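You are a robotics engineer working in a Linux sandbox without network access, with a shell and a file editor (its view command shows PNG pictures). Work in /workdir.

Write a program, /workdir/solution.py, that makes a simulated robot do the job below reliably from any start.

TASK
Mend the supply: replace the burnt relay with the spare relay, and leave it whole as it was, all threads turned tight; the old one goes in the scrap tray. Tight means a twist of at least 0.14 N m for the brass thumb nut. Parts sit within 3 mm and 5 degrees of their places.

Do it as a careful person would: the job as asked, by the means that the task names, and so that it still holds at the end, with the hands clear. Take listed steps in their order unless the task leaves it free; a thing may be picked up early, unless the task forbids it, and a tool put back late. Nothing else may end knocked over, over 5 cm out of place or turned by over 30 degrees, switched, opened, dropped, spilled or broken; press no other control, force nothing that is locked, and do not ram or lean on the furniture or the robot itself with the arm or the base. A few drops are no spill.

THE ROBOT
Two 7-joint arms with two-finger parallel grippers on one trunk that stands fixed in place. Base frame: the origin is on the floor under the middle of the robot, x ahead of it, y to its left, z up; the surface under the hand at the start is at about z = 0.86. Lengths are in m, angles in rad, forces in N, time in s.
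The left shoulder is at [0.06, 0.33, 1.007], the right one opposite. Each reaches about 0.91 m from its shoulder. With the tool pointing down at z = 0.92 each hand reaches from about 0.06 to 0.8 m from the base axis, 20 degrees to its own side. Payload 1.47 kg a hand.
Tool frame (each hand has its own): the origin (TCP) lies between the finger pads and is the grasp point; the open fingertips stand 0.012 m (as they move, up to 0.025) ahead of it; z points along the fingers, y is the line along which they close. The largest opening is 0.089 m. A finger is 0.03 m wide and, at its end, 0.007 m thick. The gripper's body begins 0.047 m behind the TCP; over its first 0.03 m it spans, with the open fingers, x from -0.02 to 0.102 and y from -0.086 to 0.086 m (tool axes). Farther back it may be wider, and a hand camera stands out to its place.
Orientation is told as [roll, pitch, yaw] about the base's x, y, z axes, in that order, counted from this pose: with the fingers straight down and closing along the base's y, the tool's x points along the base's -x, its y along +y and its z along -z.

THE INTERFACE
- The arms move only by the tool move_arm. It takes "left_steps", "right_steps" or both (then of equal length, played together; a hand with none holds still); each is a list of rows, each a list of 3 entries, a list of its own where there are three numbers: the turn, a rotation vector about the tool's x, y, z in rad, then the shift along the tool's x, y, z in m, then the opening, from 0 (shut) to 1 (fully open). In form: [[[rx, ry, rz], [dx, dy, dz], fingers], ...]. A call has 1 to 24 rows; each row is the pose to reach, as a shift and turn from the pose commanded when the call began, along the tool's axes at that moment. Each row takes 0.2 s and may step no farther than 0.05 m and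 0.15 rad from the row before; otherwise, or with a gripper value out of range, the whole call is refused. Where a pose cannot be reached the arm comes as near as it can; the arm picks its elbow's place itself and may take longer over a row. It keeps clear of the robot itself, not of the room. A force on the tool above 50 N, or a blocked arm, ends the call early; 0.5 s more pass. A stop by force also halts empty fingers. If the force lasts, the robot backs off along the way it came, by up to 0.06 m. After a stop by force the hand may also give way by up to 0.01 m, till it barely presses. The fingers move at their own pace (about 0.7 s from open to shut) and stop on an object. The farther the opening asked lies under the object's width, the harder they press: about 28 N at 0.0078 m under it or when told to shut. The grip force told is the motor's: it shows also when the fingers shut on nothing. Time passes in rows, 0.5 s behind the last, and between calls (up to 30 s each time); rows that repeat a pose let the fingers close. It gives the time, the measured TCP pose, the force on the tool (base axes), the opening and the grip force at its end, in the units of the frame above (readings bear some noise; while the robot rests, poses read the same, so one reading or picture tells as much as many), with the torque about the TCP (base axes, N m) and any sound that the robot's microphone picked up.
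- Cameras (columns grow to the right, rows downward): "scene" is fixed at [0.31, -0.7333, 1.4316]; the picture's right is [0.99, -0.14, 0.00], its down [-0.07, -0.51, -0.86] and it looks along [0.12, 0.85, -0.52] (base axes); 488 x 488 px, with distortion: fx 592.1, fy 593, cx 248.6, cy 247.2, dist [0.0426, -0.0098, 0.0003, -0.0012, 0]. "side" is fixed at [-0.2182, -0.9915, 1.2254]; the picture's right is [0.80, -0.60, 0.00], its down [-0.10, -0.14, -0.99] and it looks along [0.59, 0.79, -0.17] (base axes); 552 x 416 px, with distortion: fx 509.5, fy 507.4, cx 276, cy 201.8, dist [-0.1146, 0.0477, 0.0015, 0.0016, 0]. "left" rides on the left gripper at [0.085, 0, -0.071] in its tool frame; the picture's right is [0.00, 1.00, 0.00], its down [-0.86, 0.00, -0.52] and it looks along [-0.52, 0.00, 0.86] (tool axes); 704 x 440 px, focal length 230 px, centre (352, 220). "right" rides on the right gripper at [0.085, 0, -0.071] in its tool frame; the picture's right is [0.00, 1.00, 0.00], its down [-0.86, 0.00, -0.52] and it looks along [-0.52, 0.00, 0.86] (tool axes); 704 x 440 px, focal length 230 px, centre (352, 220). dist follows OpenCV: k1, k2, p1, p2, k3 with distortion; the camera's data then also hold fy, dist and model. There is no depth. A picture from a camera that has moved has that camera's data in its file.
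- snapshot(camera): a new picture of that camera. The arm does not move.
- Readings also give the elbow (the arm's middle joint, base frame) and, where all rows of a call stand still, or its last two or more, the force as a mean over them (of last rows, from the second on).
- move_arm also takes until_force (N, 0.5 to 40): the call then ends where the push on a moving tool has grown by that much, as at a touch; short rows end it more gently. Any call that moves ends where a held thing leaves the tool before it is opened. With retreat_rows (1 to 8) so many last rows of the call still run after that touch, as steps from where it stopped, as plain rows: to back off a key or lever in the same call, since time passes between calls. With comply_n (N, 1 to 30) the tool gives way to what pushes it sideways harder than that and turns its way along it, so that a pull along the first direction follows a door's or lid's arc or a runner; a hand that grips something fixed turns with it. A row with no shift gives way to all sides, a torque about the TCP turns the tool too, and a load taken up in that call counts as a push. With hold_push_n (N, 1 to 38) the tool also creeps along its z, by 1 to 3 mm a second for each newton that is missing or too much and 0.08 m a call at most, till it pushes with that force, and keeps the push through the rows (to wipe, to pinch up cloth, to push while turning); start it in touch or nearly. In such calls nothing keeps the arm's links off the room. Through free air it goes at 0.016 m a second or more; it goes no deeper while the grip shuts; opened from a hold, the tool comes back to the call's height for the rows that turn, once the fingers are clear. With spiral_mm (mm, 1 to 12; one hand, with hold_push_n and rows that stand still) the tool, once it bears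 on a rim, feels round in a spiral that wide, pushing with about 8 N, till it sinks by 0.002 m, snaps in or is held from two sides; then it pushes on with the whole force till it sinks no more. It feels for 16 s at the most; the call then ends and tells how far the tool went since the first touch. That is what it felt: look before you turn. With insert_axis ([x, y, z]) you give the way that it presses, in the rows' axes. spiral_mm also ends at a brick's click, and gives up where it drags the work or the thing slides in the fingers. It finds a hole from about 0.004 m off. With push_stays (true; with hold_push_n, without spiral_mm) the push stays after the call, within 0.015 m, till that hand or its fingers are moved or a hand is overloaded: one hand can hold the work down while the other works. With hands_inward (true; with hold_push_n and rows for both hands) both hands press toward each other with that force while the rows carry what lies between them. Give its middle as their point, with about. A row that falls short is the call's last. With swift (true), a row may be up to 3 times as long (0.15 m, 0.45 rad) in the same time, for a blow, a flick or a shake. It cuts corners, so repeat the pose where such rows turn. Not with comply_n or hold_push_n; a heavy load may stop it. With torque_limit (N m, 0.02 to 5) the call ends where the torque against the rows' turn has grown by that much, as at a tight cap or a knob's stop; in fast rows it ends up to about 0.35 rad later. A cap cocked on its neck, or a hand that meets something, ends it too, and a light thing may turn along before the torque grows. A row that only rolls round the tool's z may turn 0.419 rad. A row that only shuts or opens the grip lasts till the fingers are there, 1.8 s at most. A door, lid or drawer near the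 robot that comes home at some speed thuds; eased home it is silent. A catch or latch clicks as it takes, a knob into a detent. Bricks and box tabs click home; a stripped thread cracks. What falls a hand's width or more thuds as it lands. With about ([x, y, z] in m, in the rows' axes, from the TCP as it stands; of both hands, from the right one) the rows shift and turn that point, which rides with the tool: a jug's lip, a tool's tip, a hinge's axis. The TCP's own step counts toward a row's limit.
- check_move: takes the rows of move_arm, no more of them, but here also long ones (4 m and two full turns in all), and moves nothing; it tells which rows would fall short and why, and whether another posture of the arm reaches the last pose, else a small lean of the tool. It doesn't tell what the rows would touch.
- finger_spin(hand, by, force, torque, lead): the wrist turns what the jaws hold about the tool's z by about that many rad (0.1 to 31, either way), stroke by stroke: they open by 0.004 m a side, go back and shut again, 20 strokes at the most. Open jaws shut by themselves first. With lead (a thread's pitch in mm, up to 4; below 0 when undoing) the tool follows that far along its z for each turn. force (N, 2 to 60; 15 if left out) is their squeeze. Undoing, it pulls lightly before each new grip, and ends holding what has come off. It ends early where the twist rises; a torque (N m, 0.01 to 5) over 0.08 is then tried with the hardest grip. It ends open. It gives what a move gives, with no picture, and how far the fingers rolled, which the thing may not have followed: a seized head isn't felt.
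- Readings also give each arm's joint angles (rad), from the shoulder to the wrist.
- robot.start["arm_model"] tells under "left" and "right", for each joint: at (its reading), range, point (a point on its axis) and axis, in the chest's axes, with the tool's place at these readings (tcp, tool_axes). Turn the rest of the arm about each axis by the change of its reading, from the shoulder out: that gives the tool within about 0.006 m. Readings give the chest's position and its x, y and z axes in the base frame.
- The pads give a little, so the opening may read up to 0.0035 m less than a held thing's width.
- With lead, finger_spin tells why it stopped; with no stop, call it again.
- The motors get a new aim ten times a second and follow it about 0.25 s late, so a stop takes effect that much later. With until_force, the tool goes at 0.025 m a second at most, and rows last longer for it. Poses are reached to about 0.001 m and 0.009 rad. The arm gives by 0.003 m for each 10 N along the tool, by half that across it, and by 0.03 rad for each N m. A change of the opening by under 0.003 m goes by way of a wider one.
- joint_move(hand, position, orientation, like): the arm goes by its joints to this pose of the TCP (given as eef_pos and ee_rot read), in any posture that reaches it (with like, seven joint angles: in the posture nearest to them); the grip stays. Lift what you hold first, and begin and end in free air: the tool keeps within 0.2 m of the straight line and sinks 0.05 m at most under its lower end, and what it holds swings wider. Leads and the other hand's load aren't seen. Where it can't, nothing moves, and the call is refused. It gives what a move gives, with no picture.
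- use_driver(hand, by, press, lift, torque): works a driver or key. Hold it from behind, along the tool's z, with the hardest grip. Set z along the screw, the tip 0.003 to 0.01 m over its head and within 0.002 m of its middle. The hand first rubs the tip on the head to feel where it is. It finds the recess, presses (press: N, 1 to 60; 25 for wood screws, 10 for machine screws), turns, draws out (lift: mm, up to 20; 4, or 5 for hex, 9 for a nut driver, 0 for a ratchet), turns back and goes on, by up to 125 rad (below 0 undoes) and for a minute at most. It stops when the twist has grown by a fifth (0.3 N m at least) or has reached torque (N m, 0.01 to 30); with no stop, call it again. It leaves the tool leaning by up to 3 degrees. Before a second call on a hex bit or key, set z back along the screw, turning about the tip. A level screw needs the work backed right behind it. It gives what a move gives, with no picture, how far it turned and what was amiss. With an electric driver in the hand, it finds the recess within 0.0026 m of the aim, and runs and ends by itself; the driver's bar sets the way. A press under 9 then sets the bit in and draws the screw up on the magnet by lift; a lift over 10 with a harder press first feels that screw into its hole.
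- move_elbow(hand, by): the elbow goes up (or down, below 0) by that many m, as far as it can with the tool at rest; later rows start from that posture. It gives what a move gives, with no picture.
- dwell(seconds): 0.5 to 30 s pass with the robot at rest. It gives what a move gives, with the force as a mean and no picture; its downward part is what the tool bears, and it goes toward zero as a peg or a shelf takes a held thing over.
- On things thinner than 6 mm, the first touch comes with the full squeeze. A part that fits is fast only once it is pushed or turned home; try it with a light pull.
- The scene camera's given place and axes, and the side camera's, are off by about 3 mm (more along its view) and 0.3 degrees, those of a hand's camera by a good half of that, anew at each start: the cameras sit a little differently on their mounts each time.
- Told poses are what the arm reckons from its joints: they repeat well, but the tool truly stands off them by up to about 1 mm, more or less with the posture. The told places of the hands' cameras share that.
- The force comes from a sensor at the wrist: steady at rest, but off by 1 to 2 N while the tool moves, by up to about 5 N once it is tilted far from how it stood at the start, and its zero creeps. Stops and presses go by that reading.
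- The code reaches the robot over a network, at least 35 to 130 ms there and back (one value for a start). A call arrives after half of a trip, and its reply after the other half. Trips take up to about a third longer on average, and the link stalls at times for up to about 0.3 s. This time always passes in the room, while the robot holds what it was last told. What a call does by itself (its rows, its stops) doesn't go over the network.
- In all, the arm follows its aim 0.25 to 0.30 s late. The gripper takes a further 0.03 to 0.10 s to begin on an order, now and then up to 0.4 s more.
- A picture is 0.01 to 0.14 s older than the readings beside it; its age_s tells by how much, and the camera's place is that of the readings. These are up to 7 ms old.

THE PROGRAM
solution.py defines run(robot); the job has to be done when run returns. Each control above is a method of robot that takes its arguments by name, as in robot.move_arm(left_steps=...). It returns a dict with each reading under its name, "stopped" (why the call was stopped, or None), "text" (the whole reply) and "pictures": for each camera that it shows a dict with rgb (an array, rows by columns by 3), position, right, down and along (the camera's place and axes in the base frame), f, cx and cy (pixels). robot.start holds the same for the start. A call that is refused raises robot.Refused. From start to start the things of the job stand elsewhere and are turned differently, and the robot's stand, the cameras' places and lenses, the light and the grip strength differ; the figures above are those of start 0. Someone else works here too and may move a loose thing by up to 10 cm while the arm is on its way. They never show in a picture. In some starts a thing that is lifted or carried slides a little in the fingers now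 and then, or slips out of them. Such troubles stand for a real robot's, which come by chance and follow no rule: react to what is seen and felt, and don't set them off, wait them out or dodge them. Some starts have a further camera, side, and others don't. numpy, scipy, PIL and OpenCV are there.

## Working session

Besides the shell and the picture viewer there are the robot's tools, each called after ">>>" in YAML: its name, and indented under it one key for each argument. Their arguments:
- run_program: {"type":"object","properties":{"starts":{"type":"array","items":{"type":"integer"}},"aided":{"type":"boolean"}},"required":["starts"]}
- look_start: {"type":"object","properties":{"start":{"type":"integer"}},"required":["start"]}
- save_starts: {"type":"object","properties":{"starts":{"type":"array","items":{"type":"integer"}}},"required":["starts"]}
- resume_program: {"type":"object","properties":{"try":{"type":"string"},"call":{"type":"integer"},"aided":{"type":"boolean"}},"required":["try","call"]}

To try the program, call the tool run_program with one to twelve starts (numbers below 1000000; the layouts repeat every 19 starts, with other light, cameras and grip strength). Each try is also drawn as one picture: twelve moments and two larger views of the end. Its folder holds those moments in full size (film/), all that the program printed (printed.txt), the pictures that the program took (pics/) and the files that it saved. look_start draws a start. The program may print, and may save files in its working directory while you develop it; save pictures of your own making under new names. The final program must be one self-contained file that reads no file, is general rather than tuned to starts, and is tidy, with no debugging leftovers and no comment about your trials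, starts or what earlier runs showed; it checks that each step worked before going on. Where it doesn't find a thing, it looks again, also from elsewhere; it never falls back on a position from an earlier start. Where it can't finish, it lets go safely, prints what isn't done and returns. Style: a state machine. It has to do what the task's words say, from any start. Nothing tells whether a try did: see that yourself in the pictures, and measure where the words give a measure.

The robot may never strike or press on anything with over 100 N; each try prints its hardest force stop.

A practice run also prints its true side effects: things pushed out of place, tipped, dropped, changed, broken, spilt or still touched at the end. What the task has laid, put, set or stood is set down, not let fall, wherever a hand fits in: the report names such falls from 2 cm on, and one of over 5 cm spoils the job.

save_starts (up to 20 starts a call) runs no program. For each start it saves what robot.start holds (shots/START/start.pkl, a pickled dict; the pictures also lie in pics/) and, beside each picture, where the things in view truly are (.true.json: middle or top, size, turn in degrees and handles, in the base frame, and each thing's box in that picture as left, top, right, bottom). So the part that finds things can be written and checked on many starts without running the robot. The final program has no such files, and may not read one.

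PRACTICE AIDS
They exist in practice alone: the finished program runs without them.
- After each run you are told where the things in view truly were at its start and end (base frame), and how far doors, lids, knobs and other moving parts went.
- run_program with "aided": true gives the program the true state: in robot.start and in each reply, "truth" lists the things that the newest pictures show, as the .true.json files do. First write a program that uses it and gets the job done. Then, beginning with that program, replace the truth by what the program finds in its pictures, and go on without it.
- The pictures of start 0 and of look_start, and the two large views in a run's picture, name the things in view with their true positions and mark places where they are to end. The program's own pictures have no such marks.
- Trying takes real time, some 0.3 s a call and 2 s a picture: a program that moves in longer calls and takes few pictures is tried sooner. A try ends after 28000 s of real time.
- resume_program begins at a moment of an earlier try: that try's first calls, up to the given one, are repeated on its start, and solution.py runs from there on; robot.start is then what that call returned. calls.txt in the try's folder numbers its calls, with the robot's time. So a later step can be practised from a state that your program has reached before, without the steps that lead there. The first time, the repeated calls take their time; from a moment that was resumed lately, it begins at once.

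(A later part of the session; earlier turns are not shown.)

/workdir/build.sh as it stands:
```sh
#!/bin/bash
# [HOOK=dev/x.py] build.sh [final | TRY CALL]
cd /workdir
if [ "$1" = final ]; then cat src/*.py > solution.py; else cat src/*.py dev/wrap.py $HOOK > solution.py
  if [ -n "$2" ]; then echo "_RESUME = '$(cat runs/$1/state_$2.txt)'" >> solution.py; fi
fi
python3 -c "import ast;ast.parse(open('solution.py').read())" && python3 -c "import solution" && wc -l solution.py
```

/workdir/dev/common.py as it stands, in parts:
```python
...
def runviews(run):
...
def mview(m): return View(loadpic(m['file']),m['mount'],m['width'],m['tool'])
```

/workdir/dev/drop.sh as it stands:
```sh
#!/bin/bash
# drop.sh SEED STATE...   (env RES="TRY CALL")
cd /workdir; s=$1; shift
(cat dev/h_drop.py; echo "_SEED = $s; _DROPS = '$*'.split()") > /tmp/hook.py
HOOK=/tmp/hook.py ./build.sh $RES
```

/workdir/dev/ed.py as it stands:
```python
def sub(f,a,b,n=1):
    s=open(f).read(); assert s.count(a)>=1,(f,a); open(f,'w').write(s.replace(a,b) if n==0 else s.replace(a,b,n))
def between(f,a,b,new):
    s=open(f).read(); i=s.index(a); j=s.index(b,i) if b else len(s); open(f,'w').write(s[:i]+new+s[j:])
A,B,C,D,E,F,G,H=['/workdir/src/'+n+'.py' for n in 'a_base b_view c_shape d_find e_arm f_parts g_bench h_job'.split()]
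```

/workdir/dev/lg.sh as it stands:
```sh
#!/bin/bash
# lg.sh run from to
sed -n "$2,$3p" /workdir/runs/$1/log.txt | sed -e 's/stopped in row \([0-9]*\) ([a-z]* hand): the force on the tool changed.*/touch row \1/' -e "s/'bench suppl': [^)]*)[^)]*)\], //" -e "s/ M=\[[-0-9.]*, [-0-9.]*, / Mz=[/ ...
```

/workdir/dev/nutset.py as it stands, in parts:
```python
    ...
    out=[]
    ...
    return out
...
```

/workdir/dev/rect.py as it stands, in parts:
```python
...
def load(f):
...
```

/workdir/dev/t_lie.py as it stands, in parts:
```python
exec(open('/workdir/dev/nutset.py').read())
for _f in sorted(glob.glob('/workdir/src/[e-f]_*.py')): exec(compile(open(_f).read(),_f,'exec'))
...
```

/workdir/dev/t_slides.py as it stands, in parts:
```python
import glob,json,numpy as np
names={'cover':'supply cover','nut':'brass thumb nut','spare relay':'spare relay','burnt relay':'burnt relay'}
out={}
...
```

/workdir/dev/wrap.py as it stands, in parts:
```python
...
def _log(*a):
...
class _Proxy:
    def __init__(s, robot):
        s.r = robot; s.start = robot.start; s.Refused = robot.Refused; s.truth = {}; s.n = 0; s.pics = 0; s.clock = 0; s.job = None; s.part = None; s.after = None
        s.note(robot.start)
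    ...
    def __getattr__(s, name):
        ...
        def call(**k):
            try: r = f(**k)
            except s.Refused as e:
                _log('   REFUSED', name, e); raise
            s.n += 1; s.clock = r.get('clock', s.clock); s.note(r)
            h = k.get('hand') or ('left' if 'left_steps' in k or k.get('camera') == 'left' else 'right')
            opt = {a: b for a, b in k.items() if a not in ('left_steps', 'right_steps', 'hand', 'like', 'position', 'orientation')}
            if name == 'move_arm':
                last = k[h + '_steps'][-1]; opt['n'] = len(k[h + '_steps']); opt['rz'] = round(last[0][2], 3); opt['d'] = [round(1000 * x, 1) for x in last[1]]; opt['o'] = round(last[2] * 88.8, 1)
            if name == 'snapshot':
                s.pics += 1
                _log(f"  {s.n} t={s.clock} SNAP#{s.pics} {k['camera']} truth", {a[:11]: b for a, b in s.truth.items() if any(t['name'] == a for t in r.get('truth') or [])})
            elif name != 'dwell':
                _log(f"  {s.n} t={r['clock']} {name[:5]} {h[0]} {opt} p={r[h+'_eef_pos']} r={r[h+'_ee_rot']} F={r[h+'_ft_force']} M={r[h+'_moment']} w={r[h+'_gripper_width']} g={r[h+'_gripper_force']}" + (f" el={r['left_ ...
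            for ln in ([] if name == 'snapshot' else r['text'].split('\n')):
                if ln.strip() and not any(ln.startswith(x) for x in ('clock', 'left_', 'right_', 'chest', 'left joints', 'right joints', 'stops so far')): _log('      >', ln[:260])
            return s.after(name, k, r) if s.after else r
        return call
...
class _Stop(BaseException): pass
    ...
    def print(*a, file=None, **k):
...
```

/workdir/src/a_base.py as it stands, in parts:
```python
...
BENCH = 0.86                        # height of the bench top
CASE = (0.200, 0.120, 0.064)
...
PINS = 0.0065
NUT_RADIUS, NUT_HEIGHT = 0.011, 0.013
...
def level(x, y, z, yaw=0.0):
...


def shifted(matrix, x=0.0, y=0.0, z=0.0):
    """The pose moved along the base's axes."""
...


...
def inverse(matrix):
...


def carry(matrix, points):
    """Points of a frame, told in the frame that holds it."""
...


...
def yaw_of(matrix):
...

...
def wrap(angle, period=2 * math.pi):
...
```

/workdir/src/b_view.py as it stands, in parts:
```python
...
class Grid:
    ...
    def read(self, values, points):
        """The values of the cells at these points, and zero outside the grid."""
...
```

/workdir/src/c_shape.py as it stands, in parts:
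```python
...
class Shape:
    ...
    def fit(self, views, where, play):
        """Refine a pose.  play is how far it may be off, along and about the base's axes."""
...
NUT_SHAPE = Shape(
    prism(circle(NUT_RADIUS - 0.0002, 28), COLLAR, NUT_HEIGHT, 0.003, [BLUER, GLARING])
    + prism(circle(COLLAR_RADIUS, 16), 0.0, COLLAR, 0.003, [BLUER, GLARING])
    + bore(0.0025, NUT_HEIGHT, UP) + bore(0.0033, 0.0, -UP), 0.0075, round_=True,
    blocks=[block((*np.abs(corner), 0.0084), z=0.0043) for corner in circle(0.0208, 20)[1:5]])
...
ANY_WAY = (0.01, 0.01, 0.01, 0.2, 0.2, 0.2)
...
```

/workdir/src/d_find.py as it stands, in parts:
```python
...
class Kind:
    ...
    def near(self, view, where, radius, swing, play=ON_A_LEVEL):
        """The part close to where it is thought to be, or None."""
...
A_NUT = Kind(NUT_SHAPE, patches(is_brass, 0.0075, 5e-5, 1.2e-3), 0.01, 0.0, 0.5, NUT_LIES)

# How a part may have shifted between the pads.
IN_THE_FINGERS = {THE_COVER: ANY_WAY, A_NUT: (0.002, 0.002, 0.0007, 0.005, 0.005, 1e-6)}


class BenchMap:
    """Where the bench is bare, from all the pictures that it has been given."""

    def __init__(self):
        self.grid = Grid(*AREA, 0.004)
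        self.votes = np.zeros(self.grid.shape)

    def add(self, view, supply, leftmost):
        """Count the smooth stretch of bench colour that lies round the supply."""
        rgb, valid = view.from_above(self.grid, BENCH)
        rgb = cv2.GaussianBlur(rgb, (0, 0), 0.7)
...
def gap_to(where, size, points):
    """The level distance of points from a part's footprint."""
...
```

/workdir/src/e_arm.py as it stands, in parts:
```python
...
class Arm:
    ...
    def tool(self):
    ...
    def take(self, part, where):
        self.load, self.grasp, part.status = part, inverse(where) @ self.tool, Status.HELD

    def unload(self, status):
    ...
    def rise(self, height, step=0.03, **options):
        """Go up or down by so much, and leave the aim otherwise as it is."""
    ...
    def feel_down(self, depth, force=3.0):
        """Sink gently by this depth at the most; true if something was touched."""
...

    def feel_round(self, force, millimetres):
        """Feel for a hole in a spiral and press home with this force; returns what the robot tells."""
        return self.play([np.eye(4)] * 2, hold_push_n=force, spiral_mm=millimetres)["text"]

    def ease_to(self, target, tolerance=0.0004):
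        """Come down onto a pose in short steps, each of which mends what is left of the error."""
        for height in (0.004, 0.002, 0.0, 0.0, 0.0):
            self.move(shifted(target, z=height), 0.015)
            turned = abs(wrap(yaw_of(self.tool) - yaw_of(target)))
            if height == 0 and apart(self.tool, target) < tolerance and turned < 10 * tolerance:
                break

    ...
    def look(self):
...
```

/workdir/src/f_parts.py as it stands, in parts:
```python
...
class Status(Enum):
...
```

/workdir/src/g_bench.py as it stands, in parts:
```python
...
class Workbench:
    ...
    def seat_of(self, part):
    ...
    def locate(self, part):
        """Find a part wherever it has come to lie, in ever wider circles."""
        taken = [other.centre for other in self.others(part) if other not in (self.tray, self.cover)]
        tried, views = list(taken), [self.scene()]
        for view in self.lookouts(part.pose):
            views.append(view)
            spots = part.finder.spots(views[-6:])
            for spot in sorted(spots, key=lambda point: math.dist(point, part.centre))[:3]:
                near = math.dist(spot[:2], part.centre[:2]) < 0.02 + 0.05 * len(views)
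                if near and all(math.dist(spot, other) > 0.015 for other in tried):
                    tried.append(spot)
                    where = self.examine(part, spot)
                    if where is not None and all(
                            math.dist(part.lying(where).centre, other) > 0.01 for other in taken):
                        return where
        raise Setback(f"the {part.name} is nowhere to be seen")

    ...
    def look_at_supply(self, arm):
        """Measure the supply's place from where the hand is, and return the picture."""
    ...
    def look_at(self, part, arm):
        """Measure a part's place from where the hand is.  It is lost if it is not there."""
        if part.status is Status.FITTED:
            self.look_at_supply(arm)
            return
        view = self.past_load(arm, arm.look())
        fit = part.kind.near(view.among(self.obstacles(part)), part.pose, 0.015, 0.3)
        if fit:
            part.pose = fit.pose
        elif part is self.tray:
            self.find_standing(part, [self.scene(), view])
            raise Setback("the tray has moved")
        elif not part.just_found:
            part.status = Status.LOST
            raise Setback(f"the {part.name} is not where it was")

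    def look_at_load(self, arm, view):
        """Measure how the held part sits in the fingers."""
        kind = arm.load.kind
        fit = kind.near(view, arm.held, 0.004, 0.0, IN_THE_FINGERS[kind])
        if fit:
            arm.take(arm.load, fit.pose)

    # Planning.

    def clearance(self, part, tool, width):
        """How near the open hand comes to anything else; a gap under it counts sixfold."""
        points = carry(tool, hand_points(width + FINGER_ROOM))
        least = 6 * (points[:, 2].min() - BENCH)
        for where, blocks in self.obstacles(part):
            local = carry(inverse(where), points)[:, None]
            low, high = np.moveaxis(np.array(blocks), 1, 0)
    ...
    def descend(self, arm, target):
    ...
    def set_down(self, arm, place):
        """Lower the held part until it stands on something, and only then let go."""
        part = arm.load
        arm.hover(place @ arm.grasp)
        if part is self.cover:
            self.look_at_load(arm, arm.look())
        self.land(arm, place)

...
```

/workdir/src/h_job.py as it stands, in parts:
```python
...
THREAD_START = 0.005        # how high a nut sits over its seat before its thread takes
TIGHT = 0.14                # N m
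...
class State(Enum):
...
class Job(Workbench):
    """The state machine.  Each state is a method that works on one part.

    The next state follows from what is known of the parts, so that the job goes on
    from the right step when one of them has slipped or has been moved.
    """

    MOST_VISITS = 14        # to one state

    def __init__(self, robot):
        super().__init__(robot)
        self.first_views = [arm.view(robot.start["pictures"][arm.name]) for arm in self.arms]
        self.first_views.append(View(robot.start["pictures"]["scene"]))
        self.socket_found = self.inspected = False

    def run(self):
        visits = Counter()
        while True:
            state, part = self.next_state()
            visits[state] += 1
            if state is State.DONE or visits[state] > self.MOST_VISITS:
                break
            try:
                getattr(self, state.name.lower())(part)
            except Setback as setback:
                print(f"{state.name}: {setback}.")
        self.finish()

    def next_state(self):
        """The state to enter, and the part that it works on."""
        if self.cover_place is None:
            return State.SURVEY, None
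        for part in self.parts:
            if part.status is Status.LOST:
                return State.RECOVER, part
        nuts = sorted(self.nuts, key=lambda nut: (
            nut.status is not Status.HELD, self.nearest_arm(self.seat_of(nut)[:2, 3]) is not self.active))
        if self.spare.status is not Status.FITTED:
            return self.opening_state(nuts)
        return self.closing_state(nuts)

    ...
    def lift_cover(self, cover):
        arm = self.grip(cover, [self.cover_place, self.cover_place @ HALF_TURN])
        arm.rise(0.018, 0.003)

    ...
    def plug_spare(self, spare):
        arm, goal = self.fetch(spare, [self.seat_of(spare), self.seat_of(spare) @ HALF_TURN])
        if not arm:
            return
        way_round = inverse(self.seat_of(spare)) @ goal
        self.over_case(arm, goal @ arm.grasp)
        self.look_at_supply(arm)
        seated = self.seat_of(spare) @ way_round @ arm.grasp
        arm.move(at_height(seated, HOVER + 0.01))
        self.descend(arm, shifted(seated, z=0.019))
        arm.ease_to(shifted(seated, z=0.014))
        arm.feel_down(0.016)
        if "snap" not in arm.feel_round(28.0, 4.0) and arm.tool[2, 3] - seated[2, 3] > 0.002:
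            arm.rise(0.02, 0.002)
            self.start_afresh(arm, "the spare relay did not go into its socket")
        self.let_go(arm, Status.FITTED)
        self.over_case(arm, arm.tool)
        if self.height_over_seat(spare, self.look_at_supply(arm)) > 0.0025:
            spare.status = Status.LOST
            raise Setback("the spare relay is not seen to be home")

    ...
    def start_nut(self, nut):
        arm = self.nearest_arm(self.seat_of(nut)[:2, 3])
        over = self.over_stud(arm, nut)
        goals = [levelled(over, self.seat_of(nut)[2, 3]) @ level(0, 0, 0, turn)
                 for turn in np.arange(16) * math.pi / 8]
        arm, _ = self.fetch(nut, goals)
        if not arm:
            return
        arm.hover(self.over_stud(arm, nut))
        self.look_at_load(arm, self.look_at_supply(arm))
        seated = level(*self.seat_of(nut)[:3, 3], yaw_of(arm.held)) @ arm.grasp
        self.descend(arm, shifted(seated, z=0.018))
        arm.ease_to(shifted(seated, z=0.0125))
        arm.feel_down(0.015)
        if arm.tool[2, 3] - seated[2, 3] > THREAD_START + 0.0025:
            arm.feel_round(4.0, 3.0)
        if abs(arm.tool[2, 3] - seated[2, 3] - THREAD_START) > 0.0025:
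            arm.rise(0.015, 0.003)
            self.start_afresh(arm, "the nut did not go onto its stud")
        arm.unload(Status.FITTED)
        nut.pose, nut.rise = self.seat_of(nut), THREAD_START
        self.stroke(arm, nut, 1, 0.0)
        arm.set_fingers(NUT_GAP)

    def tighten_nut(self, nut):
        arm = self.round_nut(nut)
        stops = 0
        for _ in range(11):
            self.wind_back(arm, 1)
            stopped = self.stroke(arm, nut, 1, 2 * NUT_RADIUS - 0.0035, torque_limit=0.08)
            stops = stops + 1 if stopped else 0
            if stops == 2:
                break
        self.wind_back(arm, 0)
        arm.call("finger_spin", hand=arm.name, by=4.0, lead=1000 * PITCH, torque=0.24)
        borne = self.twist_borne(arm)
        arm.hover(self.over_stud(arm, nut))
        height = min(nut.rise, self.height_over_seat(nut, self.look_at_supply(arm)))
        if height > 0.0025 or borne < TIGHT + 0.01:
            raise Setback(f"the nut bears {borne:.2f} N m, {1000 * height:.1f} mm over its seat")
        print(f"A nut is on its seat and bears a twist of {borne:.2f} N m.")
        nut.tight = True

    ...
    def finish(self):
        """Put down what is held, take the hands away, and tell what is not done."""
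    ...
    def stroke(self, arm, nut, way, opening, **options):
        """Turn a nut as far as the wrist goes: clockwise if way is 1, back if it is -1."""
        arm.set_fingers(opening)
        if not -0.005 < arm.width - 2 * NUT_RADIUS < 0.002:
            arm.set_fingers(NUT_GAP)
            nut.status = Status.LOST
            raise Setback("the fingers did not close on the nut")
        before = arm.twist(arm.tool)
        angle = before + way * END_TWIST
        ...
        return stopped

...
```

View /workdir/v/a.png

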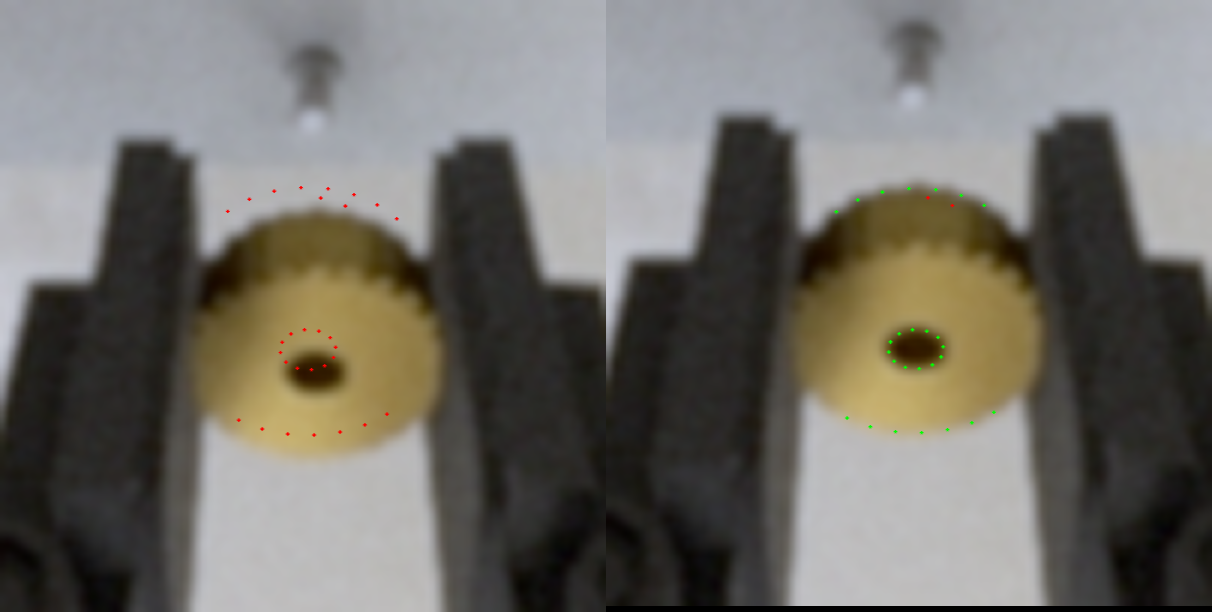

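```bash
cd /workdir && grep -h -A3 "spiral_mm" runs/0*/log.txt | grep "^      >" | sed -e 's/\[.*\]/[..]/' -e 's/(right hand)\|(left hand)//' | sort | uniq -c | sort -rn | head; cat > /tmp/t.py <<'EOF'
exec(open('/workdir/dev/nutset.py').read())
rows=[]
for d in sorted(glob.glob('/workdir/runs/02[3-9]*')):
    run=os.path.basename(d)
    if run[:3] in('024','025','026'): continue
    for m in runviews(run):
        if m['load']!='nut': continue
        v=mview(m); held=m['tool']@inverse(m['grasp'])
        c=min(m['truth']['brass thumb nut'],key=lambda t:math.dist(t[0],m['tool'][:3,3]))[0]
        Ti=inverse(m['tool']); o=f"{run[2:].replace('_start','_')}#{m['pic']} true {np.round(1000*carry(Ti,np.array(c)-(0,0,0.006)),1)} pre {np.round(1000*(Ti@held)[:3,3],1)}"
        for play in ((0.002,0.002,0.002),(0.0007,0.0007,0.004),(0.0003,0.0003,0.004)):
            f=A_NUT.near(v,held,0.004,0,play+(0.005,0.005,1e-6)) if play[0]>0.001 else None
            if f is None:
                best=max((NUT_SHAPE.fit([v],shifted(held,z=z),play+(0.005,0.005,1e-6)) for z in (-0.004,-0.002,0,0.002,0.004,0.006)),key=lambda f:f.support); f=best
            o+=f" | {np.round(1000*(Ti@f.pose)[:3,3],1)} {f.support:.2f}"
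        print(o.replace('  ',' '))
EOF
python3 /tmp/t.py
```

```text
     35       > stopped in row 2 : it sank and bears again, or is held from two sides; the commanded pose is now the measured one
     30       > the right tool went since the first touch: [..]
     19       > heard: snap
      5       > the left tool went since the first touch: [..]
3_12#35 true [ 1.4 -0. 27. ] pre [-0.4 -0.3 27.3] | [-0.2 -1.2 27.8] 0.96 | [-0.5 -1.1 28. ] 0.92 | [-0.4 -0.8 28. ] 0.86
3_12#40 true [ 0.5 -0.1 26.8] pre [-0.3 -0.4 26.9] | [ 1.  1.1 27.6] 0.94 | [-0.2 0.9 28.8] 0.94 | [-0.3 0.3 28.9] 0.78
3_14#42 true [ 0.8 -0.4 30. ] pre [-0.4 0.2 27.7] | [ 1. -0.2 28.2] 0.94 | [-0.3 -0.1 29.5] 0.93 | [-0.4 -0. 29.5] 0.93
3_14#47 true [-0.3 0.1 24.5] pre [-0.2 -0.5 26.9] | [-0.7 0.3 27. ] 0.94 | [-0.4 0.2 26.7] 0.94 | [-0.2 -0. 26.6] 0.94
3_5#41 true [-0.4 0.5 26.3] pre [ 0.5 -0.2 27.1] | [-1.1 1. 27.8] 0.91 | [ 0.2 0.9 26.6] 0.92 | [ 0.5 0.4 26.4] 0.78
3_5#46 true [-0.8 -0.3 26.7] pre [-0.  0. 27.3] | [-1. -0.5 28.5] 0.96 | [-0.3 -0.5 27.8] 0.97 | [-0.1 -0.3 27.6] 0.95
7_20#76 true [-0.  0.3 23.2] pre [ 0.5 -0.6 27. ] | [-2.1 0.1 26.8] 0.94 | [ 0.1 0. 24.7] 0.97 | [ 0.5 -0.2 24.4] 0.94
7_21#37 true [-0.3 -0.3 25.9] pre [-0.1 0.2 26.8] | [-2. -0.6 27.8] 0.94 | [-0.5 -0.5 26.4] 0.92 | [-0.1 -0.3 26. ] 0.90
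7_21#48 true [ 0.5 -0.2 25.9] pre [-0.4 0.5 27.1] | [ 0.8 -0.5 27.5] 0.93 | [-0.4 -0.4 28.6] 0.91 | [-0.5 -0.1 28.7] 0.86
7_22#72 true [ 0.1 0.3 25.7] pre [ 0.1 0.2 25.9] | [-1.  0.1 28.1] 0.96 | [-0.3 0.1 27.4] 0.96 | [ 0.  0.1 27.1] 0.95
7_22#77 true [-0.6 0.4 26.8] pre [ 0.2 -0.2 27. ] | [-1.2 1.5 27.1] 0.86 | [-0.2 1.3 26. ] 0.84 | [ 0.2 0. 26. ] 0.45
7_25#58 true [-0.3 0.9 26.8] pre [-0.5 0.3 27. ] | [-0.7 -0.9 27.9] 0.92 | [-0.7 -0.7 27.8] 0.91 | [-0.5 -0.3 27.6] 0.82
7_25#63 true [ 1.5 -0.6 26.7] pre [-0. -0.5 27. ] | [ 1.1 0.4 27.5] 0.92 | [ 0.1 0.3 28.5] 0.92 | [-0.  0. 28.6] 0.89
7_26#36 true [-0.4 -0.1 26. ] pre [ 0.3 0.4 27.1] | [ 0.1 0. 26.5] 0.94 | [ 0.3 0. 26.4] 0.94 | [ 0.3 0.1 26.3] 0.94
7_26#47 true [-0.1 0.6 25.5] pre [-0. -0.7 26.3] | [-0.7 -0.2 27.1] 0.94 | [-0.2 -0.3 26.6] 0.95 | [-0.1 -0.4 26.5] 0.95
7_27#33 true [ 0.2 0.2 26.8] pre [-0.2 -0.4 27.2] | [-0.7 -0.7 28.4] 0.94 | [-0.5 -0.7 28.2] 0.95 | [-0.3 -0.5 27.9] 0.94
7_27#44 true [ 1. -0. 26.9] pre [ 0.3 -0.2 27.8] | [ 0.3 0.6 28.4] 0.94 | [ 0.2 0.5 28.5] 0.94 | [ 0.3 0.3 28.5] 0.94
```

```bash
cd /workdir && cat > /tmp/e.py <<'EOF'
exec(open('/workdir/dev/ed.py').read())
between(E,"    def feel_round(self","    def ease_to(self",'''    def feel_round(self, force, millimetres):
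        """Feel for a hole in a spiral and press home with this force; true if one was found."""
        reply = self.play([np.eye(4)] * 2, hold_push_n=force, spiral_mm=millimetres)
        return "it sank" in reply["text"]

''')
sub(E,"""        self.load, self.grasp, part.status = part, inverse(where) @ self.tool, Status.HELD
""","""        \"\"\"Note that a part at this pose is in the hand.  The pads have brought it to their middle.\"\"\"
        held = inverse(self.tool) @ where
        self.grasp = inverse(shifted(held, y=-carry(held, part.kind.shape.centre)[1]))
        self.load, part.status = part, Status.HELD
""")
between(G,"    def look_at_load(self","    # Planning.",'''    def look_at_load(self, arm):
        """Measure how the held part sits in the fingers."""
        fit = arm.load.kind.near(arm.look(), arm.held, 0.004, 0.0, ANY_WAY)
        if fit:
            arm.grasp = inverse(fit.pose) @ arm.tool

''')
sub(G,"self.look_at_load(arm, arm.look())","self.look_at_load(arm)")
sub(H,"self.look_at_load(arm, arm.look())","self.look_at_load(arm)")
between(D,"\n# How a part may have shifted","\n\nclass BenchMap","")
sub(H,'''        if "snap" not in arm.feel_round(28.0, 4.0) and arm.tool[2, 3] - seated[2, 3] > 0.002:
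''','''        if not arm.feel_round(28.0, 4.0) or arm.tool[2, 3] - seated[2, 3] > PINS:
''')
between(H,"        self.look_at_load(arm, self.look_at_supply(arm))\n        seated = level","            arm.rise(0.015, 0.003)",'''        self.look_at_supply(arm)
        seated = level(*self.seat_of(nut)[:3, 3], yaw_of(arm.held)) @ arm.grasp
        self.descend(arm, shifted(seated, z=0.021))
        arm.ease_to(shifted(seated, z=0.016))
        arm.feel_down(0.02)
        if not arm.feel_round(4.0, 3.0) or abs(arm.tool[2, 3] - seated[2, 3] - THREAD_START) > 0.006:
''')
sub(H,"arm.rise(0.015, 0.003)","arm.rise(0.018, 0.003)")
sub(H,"        if not -0.005 < arm.width - 2 * NUT_RADIUS < 0.002:","        if not max(opening + 0.001, 2 * NUT_RADIUS - 0.004) < arm.width < 2 * NUT_RADIUS + 0.002:")
sub(H,"""borne < TIGHT + 0.01:
""","""borne < TIGHT + 0.01:
            nut.status = Status.LOST
""")
EOF
python3 /tmp/e.py && grep -n "IN_THE_FINGERS" src/* ; grep -h "move_ [lr].*o': 18.5" runs/027_start2[1-7]/log.txt runs/023_*/log.txt | grep -v torque_l | grep -o "w=[0-9.]* g=[0-9]*" | sort | uniq -c; grep "===" runs/027_start20/log.txt | sed -n 24,26p; ./build.sh 027_start20 482
```

```text
      1 w=0.0211 g=10
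      3 w=0.0211 g=11
      2 w=0.0211 g=6
      1 w=0.0211 g=7
      1 w=0.0211 g=8
      2 w=0.0212 g=7
      2 w=0.0212 g=8
      1 w=0.0213 g=10
      1 w=0.0213 g=5
      1 w=0.0213 g=6
      3 w=0.0213 g=7
      5 w=0.0213 g=8
      3 w=0.0215 g=10
      2 w=0.0215 g=11
      1 w=0.0215 g=7
     25 w=0.0215 g=8
      8 w=0.0215 g=9
      6 w=0.0216 g=10
      1 w=0.0216 g=11
      7 w=0.0216 g=13
      1 w=0.0216 g=5
      1 w=0.0216 g=6
     11 w=0.0216 g=7
     22 w=0.0216 g=8
      3 w=0.0216 g=9
      1 w=0.0218 g=10
      2 w=0.0218 g=11
      1 w=0.0218 g=9
      2 w=0.0219 g=10
      1 w=0.0219 g=11
     11 w=0.0219 g=8
      1 w=0.022 g=10
      2 w=0.022 g=8
      1 w=0.0221 g=12
      4 w=0.0221 g=13
=== START_NUT nut t=778.2 call 443
=== RECOVER nut t=809.0 call 465
=== START_NUT nut t=825.9 call 482
2091 solution.py
```

>>> resume_program:
  try: "027_start20"
  call: 482
  aided: true

```text
start 20: the program ran to its end; ended at 4765 s after 2316 calls; force stops 0; side effects: none; picture: runs/028_start20/film.png
truly, at the start (base frame, m): bench supply case middle [0.553, 0.047, 0.898], turned -97.0 degrees; supply cover middle [0.561, 0.046, 0.935], turned -97.0 degrees; spare relay middle [0.547, 0.198, 0.881], turned -158.0 degrees; brass thumb nut middle [0.571, 0.132, 0.933], turned -97.0 degrees; brass thumb nut middle [0.551, -0.039, 0.933], turned -97.0 degrees; scrap top [0.449, 0.33, 0.864], turned -90.0 degrees; scrap tray middle [0.449, 0.33, 0.875], turned -90.0 degrees
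truly, at the end (base frame, m): bench supply case middle [0.551, 0.048, 0.898], turned -97.0 degrees; supply cover middle [0.559, 0.047, 0.935], turned -97.0 degrees; spare relay middle [0.555, 0.012, 0.894], turned 83.0 degrees; brass thumb nut middle [0.407, 0.162, 0.866], turned 31.0 degrees; brass thumb nut middle [0.729, -0.919, 0.871], turned 161.0 degrees; burnt relay middle [0.449, 0.33, 0.885], turned -45.0 degrees; scrap top [0.449, 0.33, 0.864], turned -90.0 degrees; scrap tray middle [0.449, 0.33, 0.875], turned -90.0 degrees
t=837.0 START_NUT: the fingers did not close on the nut.
t=1072.1 RECOVER: the nut is nowhere to be seen.
t=1372.5 RECOVER: the nut is nowhere to be seen.
t=1616.5 RECOVER: the nut is nowhere to be seen.
t=1879.5 RECOVER: the nut is nowhere to be seen.
t=2192.5 RECOVER: the nut is nowhere to be seen.
t=2477.5 RECOVER: the nut is nowhere to be seen.
t=2773.2 RECOVER: the nut is nowhere to be seen.
t=3089.2 RECOVER: the nut is nowhere to be seen.
t=3354.1 RECOVER: the nut is nowhere to be seen.
t=3638.0 RECOVER: the nut is nowhere to be seen.
t=3903.3 RECOVER: the nut is nowhere to be seen.
t=4226.8 RECOVER: the nut is nowhere to be seen.
t=4464.3 RECOVER: the nut is nowhere to be seen.
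t=4756.3 RECOVER: the nut is nowhere to be seen.
t=4765.4 Not done: a thumb nut is not tight.
```

```bash
cd /workdir; dev/lg.sh 028_start20 1 42 400 | sed -e 's/truth {.*brass thumb: \(\[[^}]*0)\]\), .*/\1/' | cut -c1-200; cat runs/028_start20/calls.txt | sed -n 1,4p | cut -c1-200; sed -n 478,486p runs/027_start20/calls.txt | cut -c1-160
```

```text
=== START_NUT nut t=819.1 call 482
    grasp nut right [0.0000 -0.0000 0.0270 yaw 157.50 tilt 0.00] clear 13.3
  483 t=820.8 move_ r {n: 1, rz: 0.0, d: [0.0, 0.0, 0.0], o: np.float64(36.0)} p=[0.5074, -0.0549, 1.0046] r=[-0.002, 0.004, 1.421] F=[0.0, 0.0, -0.3] Mz=[0.01] w=0.036 g=0.1
  484 t=826.7 joint r {} p=[0.5077, -0.0357, 0.9847] r=[-0.002, 0.0, -0.255] F=[-0.4, -0.2, -0.2] Mz=[0.01] w=0.036 g=0.1
  486 t=827.7 SNAP#1 right [([0.407, 0.162, 0.866], 31.0, 0), ([0.729, -0.919, 0.871], 161.0, 90)]
    near A_NUT from [0.5083 -0.0357 0.9265 yaw -172.17 tilt 0.00] -> NONE
  487 t=829.7 move_ r {until_force: 6.0, n: 6, rz: 0.001, d: [-0.5, 0.2, 26.3], o: np.float64(36.0)} p=[0.5089, -0.0356, 0.9579] r=[-0.002, 0.002, -0.255] F=[-0.3, 0.1, -0.5] Mz=[0.01] w=0.036 g=0.1
  488 t=830.5 move_ r {n: 1, rz: 0.001, d: [0.6, -0.2, 0.4], o: np.float64(36.0)} p=[0.5081, -0.0359, 0.9583] r=[-0.002, 0.0, -0.255] F=[-0.1, -0.1, -0.3] Mz=[0.01] w=0.036 g=0.1
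  489 t=831.3 move_ r {n: 1, rz: 0.001, d: [-0.1, 0.3, 2.8], o: np.float64(36.0)} p=[0.5089, -0.0357, 0.9555] r=[0.005, -0.007, -0.255] F=[-0.3, -0.1, -0.4] Mz=[0.0] w=0.036 g=0.1
  490 t=832.1 move_ r {n: 1, rz: 0.001, d: [0.6, -0.1, 2.0], o: np.float64(36.0)} p=[0.5073, -0.0354, 0.9532] r=[0.003, 0.009, -0.26] F=[0.1, -0.4, -0.2] Mz=[0.01] w=0.036 g=0.1
  491 t=832.9 move_ r {n: 1, rz: -0.004, d: [-1.0, -0.0, -0.3], o: np.float64(36.0)} p=[0.509, -0.0361, 0.9533] r=[0.0, -0.007, -0.258] F=[-0.1, -0.2, -0.3] Mz=[0.0] w=0.036 g=0.0
  492 t=833.7 move_ r {n: 1, rz: -0.002, d: [0.8, 0.2, -0.2], o: np.float64(36.0)} p=[0.5083, -0.0352, 0.9536] r=[-0.007, 0.0, -0.258] F=[-0.4, -0.1, -0.3] Mz=[0.02] w=0.036 g=0.1
  493 t=834.9 move_ r {n: 1, rz: 0.0, d: [0.0, 0.0, 0.0], o: 0.0} p=[0.508, -0.0355, 0.9534] r=[0.0, 0.005, -0.258] F=[-0.3, -0.3, -0.4] Mz=[0.01] w=0.0 g=22.5
  494 t=836.0 move_ r {n: 1, rz: 0.0, d: [0.0, 0.0, 0.0], o: np.float64(36.0)} p=[0.508, -0.0355, 0.9534] r=[0.0, 0.005, -0.258] F=[-0.2, -0.2, -0.3] Mz=[0.02] w=0.036 g=0.1
  495 t=837.0 move_ r {n: 2, rz: -0.0, d: [0.2, 0.0, -31.6], o: np.float64(36.0)} p=[0.508, -0.0354, 0.9853] r=[0.0, 0.005, -0.258] F=[-0.4, -0.5, -0.3] Mz=[0.01] w=0.036 g=0.0
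START_NUT: the fingers did not close on the nut.
=== RECOVER nut t=837.0 call 495
  496 t=837.0 SNAP#2 scene [([0.407, 0.162, 0.866], 31.0, 0), ([0.729, -0.919, 0.871], 161.0, 90)], scrap tray: [([0.449, 0.33, 0.875], -90.0, 0)]
  497 t=838.3 joint r {} p=[0.508, -0.0362, 1.1002] r=[-0.002, -0.002, 0.038] F=[-0.1, -0.2, -0.6] Mz=[0.01] w=0.036 g=0.0
  499 t=839.3 SNAP#3 right [([0.407, 0.162, 0.866], 31.0, 0), ([0.729, -0.919, 0.871], 161.0, 90)], scrap tray: [([0.449, 0.33, 0.875], -90.0, 0)]
  500 t=841.7 joint r {} p=[0.5084, -0.036, 1.0997] r=[0.0, -0.003, -1.26] F=[-0.5, 0.2, -0.4] Mz=[0.02] w=0.036 g=0.1
  502 t=842.7 SNAP#4 right [([0.407, 0.162, 0.866], 31.0, 0), ([0.729, -0.919, 0.871], 161.0, 90)], scrap tray: [([0.449, 0.33, 0.875], -90.0, 0)]
  503 t=845.1 joint r {} p=[0.5081, -0.0355, 1.0995] r=[0.002, -0.003, -2.564] F=[-0.2, -0.2, -0.3] Mz=[0.02] w=0.036 g=0.0
  505 t=846.1 SNAP#5 right [([0.407, 0.162, 0.866], 31.0, 0), ([0.729, -0.919, 0.871], 161.0, 90)], scrap tray: [([0.449, 0.33, 0.875], -90.0, 0)]
  506 t=848.5 joint r {} p=[0.5081, -0.0356, 1.0997] r=[0.0, 0.0, 2.421] F=[-0.5, 0.0, -0.6] Mz=[0.01] w=0.036 g=0.0
  508 t=849.6 SNAP#6 right [([0.407, 0.162, 0.866], 31.0, 0), ([0.729, -0.919, 0.871], 161.0, 90)], scrap tray: [([0.449, 0.33, 0.875], -90.0, 0)]
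  509 t=851.7 joint r {} p=[0.4716, -0.1364, 1.1563] r=[0.0, 0.0, 1.916] F=[-0.2, -0.1, -0.5] Mz=[0.01] w=0.036 g=0.1
  510 t=852.8 joint r {} p=[0.4358, -0.2385, 1.2135] r=[0.0, 0.0, 1.348] F=[-0.6, 0.1, -0.6] Mz=[0.01] w=0.036 g=0.0
  511 t=854.9 joint r {} p=[0.4007, -0.3395, 1.2692] r=[0.004, 0.0, 0.712] F=[-0.7, -0.3, -0.4] Mz=[0.01] w=0.036 g=0.0
  512 t=855.6 move_ l {n: 1, rz: 0.0, d: [0.0, 0.0, 0.0], o: 35.0} p=[0.3996, 0.34, 1.2698] r=[0.0, -0.002, -0.715] F=[0.2, 0.5, 0.7] Mz=[0.01] w=0.0349 g=0.1
  513 t=856.7 joint l {} p=[0.4724, 0.2808, 1.2031] r=[-0.007, 0.004, -0.894] F=[0.3, 0.6, 0.2] Mz=[0.0] w=0.0349 g=0.1
  514 t=857.7 joint l {} p=[0.5444, 0.2209, 1.1369] r=[-0.005, 0.004, -1.024] F=[0.2, 0.2, 0.1] Mz=[0.01] w=0.0349 g=0.1
  515 t=858.8 joint l {} p=[0.6168, 0.1634, 1.0716] r=[0.002, 0.0, -1.12] F=[0.3, 0.8, 0.1] Mz=[0.01] w=0.0349 g=0.1
  516 t=860.2 joint l {} p=[0.6896, 0.1038, 1.0052] r=[-0.003, 0.002, -1.202] F=[0.0, 0.1, 0.6] Mz=[0.01] w=0.0349 g=0.0
  518 t=861.2 SNAP#7 left [([0.407, 0.162, 0.866], 31.0, 0), ([0.729, -0.919, 0.871], 161.0, 90)], scrap tray: [([0.449, 0.33, 0.875], -90.0, 0)], burnt relay: [([0.449, 0.33, 0.885], -45.0, 0)], blac
  519 t=863.7 joint l {} p=[0.6898, 0.1029, 1.0054] r=[-0.002, 0.002, -2.705] F=[0.2, 0.4, 0.1] Mz=[0.0] w=0.0349 g=0.0
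  521 t=864.8 SNAP#8 left [([0.407, 0.162, 0.866], 31.0, 0), ([0.729, -0.919, 0.871], 161.0, 90)], scrap tray: [([0.449, 0.33, 0.875], -90.0, 0)], burnt relay: [([0.449, 0.33, 0.885], -45.0, 0)], blac
  522 t=867.3 joint l {} p=[0.681, 0.0781, 1.0054] r=[-0.002, 0.0, 1.974] F=[0.0, 0.3, 0.6] Mz=[0.0] w=0.0349 g=0.1
  524 t=868.4 SNAP#9 left [([0.407, 0.162, 0.866], 31.0, 0), ([0.729, -0.919, 0.871], 161.0, 90)], scrap tray: [([0.449, 0.33, 0.875], -90.0, 0)], burnt relay: [([0.449, 0.33, 0.885], -45.0, 0)], blac
  525 t=870.9 joint l {} p=[0.6792, 0.0778, 1.0052] r=[-0.002, 0.0, 0.476] F=[0.0, 0.7, 0.1] Mz=[0.0] w=0.0349 g=0.1
  527 t=872.0 SNAP#10 left [([0.407, 0.162, 0.866], 31.0, 0), ([0.729, -0.919, 0.871], 161.0, 90)], scrap tray: [([0.449, 0.33, 0.875], -90.0, 0)], burnt relay: [([0.449, 0.33, 0.885], -45.0, 0)], bla
    lying_at NONE
1 6.5 s joint_move
2 10.2 s joint_move
3 11.3 s move_arm
4 12.9 s joint_move
478 822.3 s dwell
479 822.4 s snapshot
480 824.8 s joint_move
481 825.9 s dwell
482 825.9 s snapshot
483 838.0 s move_arm
484 843.8 s joint_move
485 844.9 s dwell
486 844.9 s snapshot
```

```bash
cd /workdir && grep "examine" runs/028_start20/log.txt | cut -c1-60 | sort | uniq -c | sort -rn | head -24; grep -n "===" runs/027_start20/log.txt | sed -n 12,21p; n=$(grep -n "=== PLUG_SPARE" runs/027_start20/log.txt | head -1 | cut -d: -f1); dev/lg.sh 027_start20 $n 375 400 | grep -v "SNAP\|n: 1, rz: -\?0.0[0-9]*, d: \[-\?[0-9]\.[1-9]" | sed -e 's/ Mz=[^ ]*//' -e 's/o: np.float64(\([0-9.]*\))/o:\1/' | grep -v "joint.*g=0\.[0-9]" | cut -c1-175
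```

```text
      4     examine nut [0.74  0.218 0.928] -> NONE
      4     examine nut [0.704 0.189 0.954] -> NONE
      3     examine nut [0.741 0.22  0.927] -> NONE
      3     examine nut [0.73  0.176 0.929] -> NONE
      3     examine nut [0.729 0.073 0.927] -> NONE
      3     examine nut [0.703 0.189 0.954] -> NONE
      3     examine nut [0.702 0.189 0.955] -> NONE
      2     examine nut [0.754 0.297 0.955] -> NONE
      2     examine nut [0.734 0.177 0.927] -> NONE
      2     examine nut [0.732 0.176 0.929] -> NONE
      2     examine nut [0.732 0.175 0.929] -> NONE
      2     examine nut [0.729 0.075 0.926] -> NONE
      2     examine nut [0.729 0.073 0.928] -> NONE
      2     examine nut [0.703 0.188 0.955] -> NONE
      1     examine nut [0.752 0.297 0.955] -> NONE
      1     examine nut [0.752 0.294 0.957] -> NONE
      1     examine nut [0.751 0.294 0.957] -> NONE
      1     examine nut [0.75  0.293 0.958] -> NONE
      1     examine nut [0.749 0.295 0.956] -> NONE
      1     examine nut [0.749 0.292 0.958] -> NONE
      1     examine nut [0.748 0.293 0.958] -> NONE
      1     examine nut [0.746 0.299 0.955] -> NONE
      1     examine nut [0.744 0.229 0.92 ] -> NONE
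      1     examine nut [0.743 0.223 0.925] -> NONE
227:=== PULL_RELAY burnt relay t=334.8 call 208
247:=== SCRAP_RELAY burnt relay t=363.1 call 225
260:=== PLUG_SPARE spare relay t=379.9 call 237
282:=== RECOVER spare relay t=406.9 call 257
301:=== PLUG_SPARE spare relay t=431.1 call 277
320:=== RECOVER spare relay t=483.6 call 292
338:=== PLUG_SPARE spare relay t=506.1 call 310
358:=== RECOVER spare relay t=560.0 call 326
375:=== TURN_UP spare relay t=577.0 call 343
396:=== RECOVER spare relay t=642.4 call 362
=== PLUG_SPARE spare relay t=379.9 call 237
    grasp spare relay left [0.0000 0.0000 0.0470 yaw 180.00 tilt 0.00] clear 13.3
  238 t=380.8 move_ l {n: 1, rz: 0.0, d: [0.0, 0.0, 0.0], o:42.0} p=[0.4487, 0.3301, 0.9853] r=[0.004, -0.002, -0.785] F=[-0.1, 0.4, 0.3] w=0.0421 g=0.1
    near THE_SPARE from [0.5520 0.1988 0.8600 yaw -158.85 tilt 0.00] -> [0.5464 0.1982 0.8600 yaw -158.31 tilt 0.00] s=1.00 n=56 d=0.21
  244 t=391.6 move_ l {until_force: 6.0, n: 6, rz: -0.002, d: [0.1, 0.5, 27.5], o:42.0} p=[0.5466, 0.1983, 0.9571] r=[0.003, 0.0, 0.377] F=[-0.2, 0.1, 0.5] w=0.0421 g=0.0
    near THE_SPARE from [0.5464 0.1982 0.8600 yaw -158.31 tilt 0.00] -> [0.5462 0.1984 0.8600 yaw -157.90 tilt 0.00] s=1.00 n=56 d=0.19
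  247 t=395.4 move_ l {until_force: 6.0, n: 10, rz: -0.009, d: [0.4, 0.0, 45.4], o:42.0} p=[0.5459, 0.198, 0.912] r=[0.003, 0.0, 0.386] F=[0.1, 0.2, 0.5] w=0.0421 g=0.1
  251 t=399.1 move_ l {n: 1, rz: 0.0, d: [0.0, 0.0, 0.0], o: 0.0} p=[0.5462, 0.1989, 0.9066] r=[-0.005, 0.0, 0.382] F=[0.1, 0.4, 0.3] w=0.0281 g=27.7
  252 t=400.6 move_ l {n: 4, rz: -0.0, d: [0.0, -0.5, -93.0], o: 0.0} p=[0.5459, 0.1983, 1.0003] r=[-0.004, 0.0, 0.382] F=[-0.2, 0.3, -0.2] w=0.0281 g=28.1
  253 t=402.1 joint l {} p=[0.5526, 0.1218, 1.005] r=[-0.002, 0.004, 0.906] F=[0.1, 0.3, -0.1] w=0.0281 g=27.4
      > heard: thud
  257 t=406.9 move_ l {n: 1, rz: 0.0, d: [0.0, 0.0, 0.0], o: 35.0} p=[0.5596, 0.0457, 1.0103] r=[0.0, 0.004, 1.457] F=[-0.2, 0.2, 0.0] w=0.0349 g=0.0
PLUG_SPARE: the spare relay slipped out of the fingers.
=== RECOVER spare relay t=406.9 call 257
  265 t=417.4 move_ l {n: 1, rz: 0.0, d: [0.0, 0.0, 0.0], o: 35.0} p=[0.5598, 0.045, 1.1001] r=[0.002, -0.002, -2.358] F=[-0.1, 0.4, 0.8] w=0.0349 g=0.0
    lying_at s=0.92 n=209
    examine spare relay [0.563 0.044 0.903] -> [0.5588 0.0457 0.8706 yaw 84.19 tilt 0.00]
    locate spare relay -> [0.5588 0.0457 0.8706 yaw 84.19 tilt 0.00] centre [0.5588 0.0457 0.8946] axis [-0. -0.  1.]
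  ->LOOS tilt 0/0 z0.891 err 4
=== PLUG_SPARE spare relay t=431.1 call 277
    grasp spare relay left [-0.0090 0.0000 0.0470 yaw -0.00 tilt 0.00] clear 10.0
  278 t=462.1 move_ l {n: 1, rz: 0.0, d: [0.0, 0.0, 0.0], o:42.0} p=[0.544, 0.038, 1.0051] r=[0.004, -0.003, 0.326] F=[0.2, 0.6, 0.7] w=0.0421 g=0.1
    near THE_SPARE from [0.5588 0.0457 0.8706 yaw 84.19 tilt 0.00] -> [0.5585 0.0461 0.8706 yaw 84.35 tilt 0.00] s=1.00 n=56 d=0.22
  282 t=468.5 move_ l {until_force: 6.0, n: 13, rz: -0.001, d: [-0.4, 0.3, 62.4], o:42.0} p=[0.5575, 0.0374, 0.9232] r=[0.0, -0.002, 1.471] F=[-0.2, 0.5, 0.3] w=0.0421 g=0.0
  286 t=472.4 move_ l {n: 1, rz: 0.0, d: [0.0, 0.0, 0.0], o: 0.0} p=[0.5578, 0.0373, 0.9177] r=[0.007, 0.003, 1.471] F=[-0.2, 0.2, 0.3] w=0.0281 g=28.5
    free_place spare relay -> [0.4060 0.0660 0.8600 yaw 3.86 tilt 0.00]
  287 t=474.1 move_ l {n: 3, rz: -0.0, d: [0.2, 0.6, -82.4], o: 0.0} p=[0.5572, 0.0371, 1.0003] r=[0.007, 0.003, 1.471] F=[0.2, 1.1, -0.5] w=0.0281 g=27.9
  288 t=475.6 joint l {} p=[0.4766, 0.0508, 1.0001] r=[0.0, -0.002, 0.784] F=[0.1, 0.5, 0.1] w=0.0281 g=28.0
  289 t=477.3 joint l {} p=[0.3967, 0.0653, 1.0] r=[0.012, 0.003, 0.065] F=[0.0, 0.5, 0.1] w=0.0281 g=28.1
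  290 t=481.3 move_ l {until_force: 5.0, n: 17, rz: -0.001, d: [-0.7, -1.1, 84.9], o: 0.0} p=[0.3978, 0.0648, 0.92] r=[0.005, 0.0, 0.066] F=[-0.1, 0.4, 0.6] w=0.0 g=23.3
      > stopped in row 17 (left hand): the held thing left the tool; the commanded pose is now the measured one
  292 t=483.6 move_ l {n: 1, rz: 0.0, d: [0.0, 0.0, 0.0], o: 35.0} p=[0.3979, 0.0647, 0.9198] r=[0.005, 0.0, 0.066] F=[-0.2, 0.6, 0.3] w=0.0349 g=0.1
PLUG_SPARE: the spare relay slipped out of the fingers.
=== RECOVER spare relay t=483.6 call 292
  294 t=484.9 move_ l {n: 3, rz: 0.0, d: [0.0, 0.3, -65.2], o: 35.0} p=[0.3974, 0.0654, 0.9857] r=[0.003, 0.0, 0.066] F=[0.2, 0.6, 0.6] w=0.0349 g=0.1
  298 t=493.2 move_ l {n: 1, rz: 0.0, d: [0.0, 0.0, 0.0], o: 35.0} p=[0.4067, 0.0652, 1.0995] r=[0.002, 0.0, -1.197] F=[0.0, 0.7, 0.2] w=0.0349 g=0.1
    lying_at s=0.90 n=224
    examine spare relay [0.41  0.022 0.876] -> [0.4054 0.0451 0.8738 yaw 89.35 tilt 90.00]
    locate spare relay -> [0.4054 0.0451 0.8738 yaw 89.35 tilt 90.00] centre [0.4068 0.0212 0.8738] axis [ 0.06 -1.    0.  ]
  ->LOOS tilt 90/90 z0.874 err 4
=== PLUG_SPARE spare relay t=506.1 call 310
    grasp spare relay left [-0.0000 0.0132 0.0240 yaw -90.00 tilt 90.00] clear 15.8
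  311 t=537.0 move_ l {n: 1, rz: 0.0, d: [0.0, 0.0, 0.0], o:35.0} p=[0.3899, 0.0192, 1.0053] r=[-0.003, 0.0, 0.119] F=[0.2, 0.4, 0.0] w=0.0349 g=0.0
    near THE_SPARE from [0.4054 0.0451 0.8738 yaw 89.35 tilt 90.00] -> [0.4054 0.0444 0.8738 yaw 90.09 tilt 90.00] s=0.98 n=56 d=0.26
  315 t=546.7 move_ l {until_force: 6.0, n: 10, rz: -0.014, d: [-0.6, 0.7, 48.1], o:35.0} p=[0.4076, 0.0206, 0.9371] r=[0.0, 0.0, -1.501] F=[0.2, 0.7, 0.2] w=0.0349 g=0.1
    near THE_SPARE from [0.4054 0.0444 0.8738 yaw 90.09 tilt 90.00] -> [0.4054 0.0447 0.8738 yaw 89.76 tilt 90.00] s=0.96 n=56 d=0.23
  318 t=550.7 move_ l {until_force: 6.0, n: 10, rz: 0.006, d: [-0.0, -0.8, 45.2], o:35.0} p=[0.4069, 0.0209, 0.8917] r=[0.0, 0.0, -1.51] F=[0.0, 0.3, 0.5] w=0.0349 g=0.0
  321 t=553.0 move_ l {n: 1, rz: -0.002, d: [0.0, -0.1, 2.3], o:35.0} p=[0.4067, 0.0211, 0.8863] r=[0.0, 0.002, -1.509] F=[0.1, 0.4, 0.7] w=0.0349 g=0.1
  322 t=554.2 move_ l {n: 1, rz: 0.0, d: [0.0, 0.0, 0.0], o: 0.0} p=[0.4069, 0.0208, 0.8866] r=[0.0, 0.0, -1.509] F=[0.3, 0.2, 0.3] w=0.0212 g=28.1
    free_place spare relay -> [0.4057 0.0681 0.8738 yaw -85.97 tilt 90.00]
  323 t=556.1 move_ l {n: 4, rz: -0.0, d: [0.0, 0.0, -98.4], o: 0.0} p=[0.4062, 0.0208, 0.9848] r=[0.0, 0.002, -1.509] F=[0.3, 0.5, -0.1] w=0.0212 g=27.8
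  324 t=557.8 joint l {} p=[0.3899, 0.0503, 0.9853] r=[0.001, 0.0, -2.285] F=[0.3, 0.7, 0.4] w=0.0086 g=2.9
      > heard: thud
  326 t=560.0 move_ l {n: 1, rz: 0.0, d: [0.0, 0.0, 0.0], o: 35.0} p=[0.3901, 0.0502, 0.9852] r=[0.002, 0.0, -2.292] F=[0.3, 0.6, 0.2] w=0.0349 g=0.0
PLUG_SPARE: the spare relay slipped out of the fingers.
=== RECOVER spare relay t=560.0 call 326
  331 t=564.0 move_ l {n: 1, rz: 0.0, d: [0.0, 0.0, 0.0], o: 35.0} p=[0.4058, 0.0683, 1.0999] r=[-0.002, -0.002, -1.19] F=[0.3, 0.4, -0.1] w=0.0349 g=0.1
    lying_at s=0.82 n=224
    examine spare relay [0.423 0.091 0.874] -> [0.4320 0.1104 0.8738 yaw -52.13 tilt 90.00]
    locate spare relay -> [0.4320 0.1104 0.8738 yaw -52.13 tilt 90.00] centre [0.4188 0.0904 0.8738] axis [-0.55 -0.83 -0.  ]
  ->LOOS tilt 90/90 z0.874 err 3
=== TURN_UP spare relay t=577.0 call 343
```

```bash
cd /workdir && cat > /tmp/e.py <<'EOF'
exec(open('/workdir/dev/ed.py').read())
between(H,"    MOST_VISITS = 14","    def __init__",'''    MOST_VISITS = 16        # to one state
    MOST_SETBACKS = {State.RECOVER: 2}      # in a row; 5 in the other states

''')
between(H,"    def run(self):","    def next_state",'''    def run(self):
        visits, setbacks = Counter(), Counter()
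        while True:
            state, part = self.next_state()
            visits[state] += 1
            if (state is State.DONE or visits[state] > self.MOST_VISITS
                    or setbacks[state] >= self.MOST_SETBACKS.get(state, 5)):
                break
            try:
                getattr(self, state.name.lower())(part)
                setbacks[state] = 0
            except Setback as setback:
                setbacks[state] += 1
                print(f"{state.name}: {setback}.")
        self.finish()

''')
sub(G,"""                if near and all(""","""                borne = spot[2] < BENCH + 0.045 or gap_to(self.supply, CASE, spot) < 0.02
                if near and borne and all(""")
sub('/workdir/dev/wrap.py',"            return s.after(name, k, r) if s.after else r","            if s.clock > 1900: _log('STOPPED BY DEV LIMIT'); raise _Stop\n            return s.after(name, k, r) if s.after else r")
EOF
python3 /tmp/e.py && dev/drop.sh 2 PARK_COVER FIT_COVER
```

```text
2130 solution.py
```

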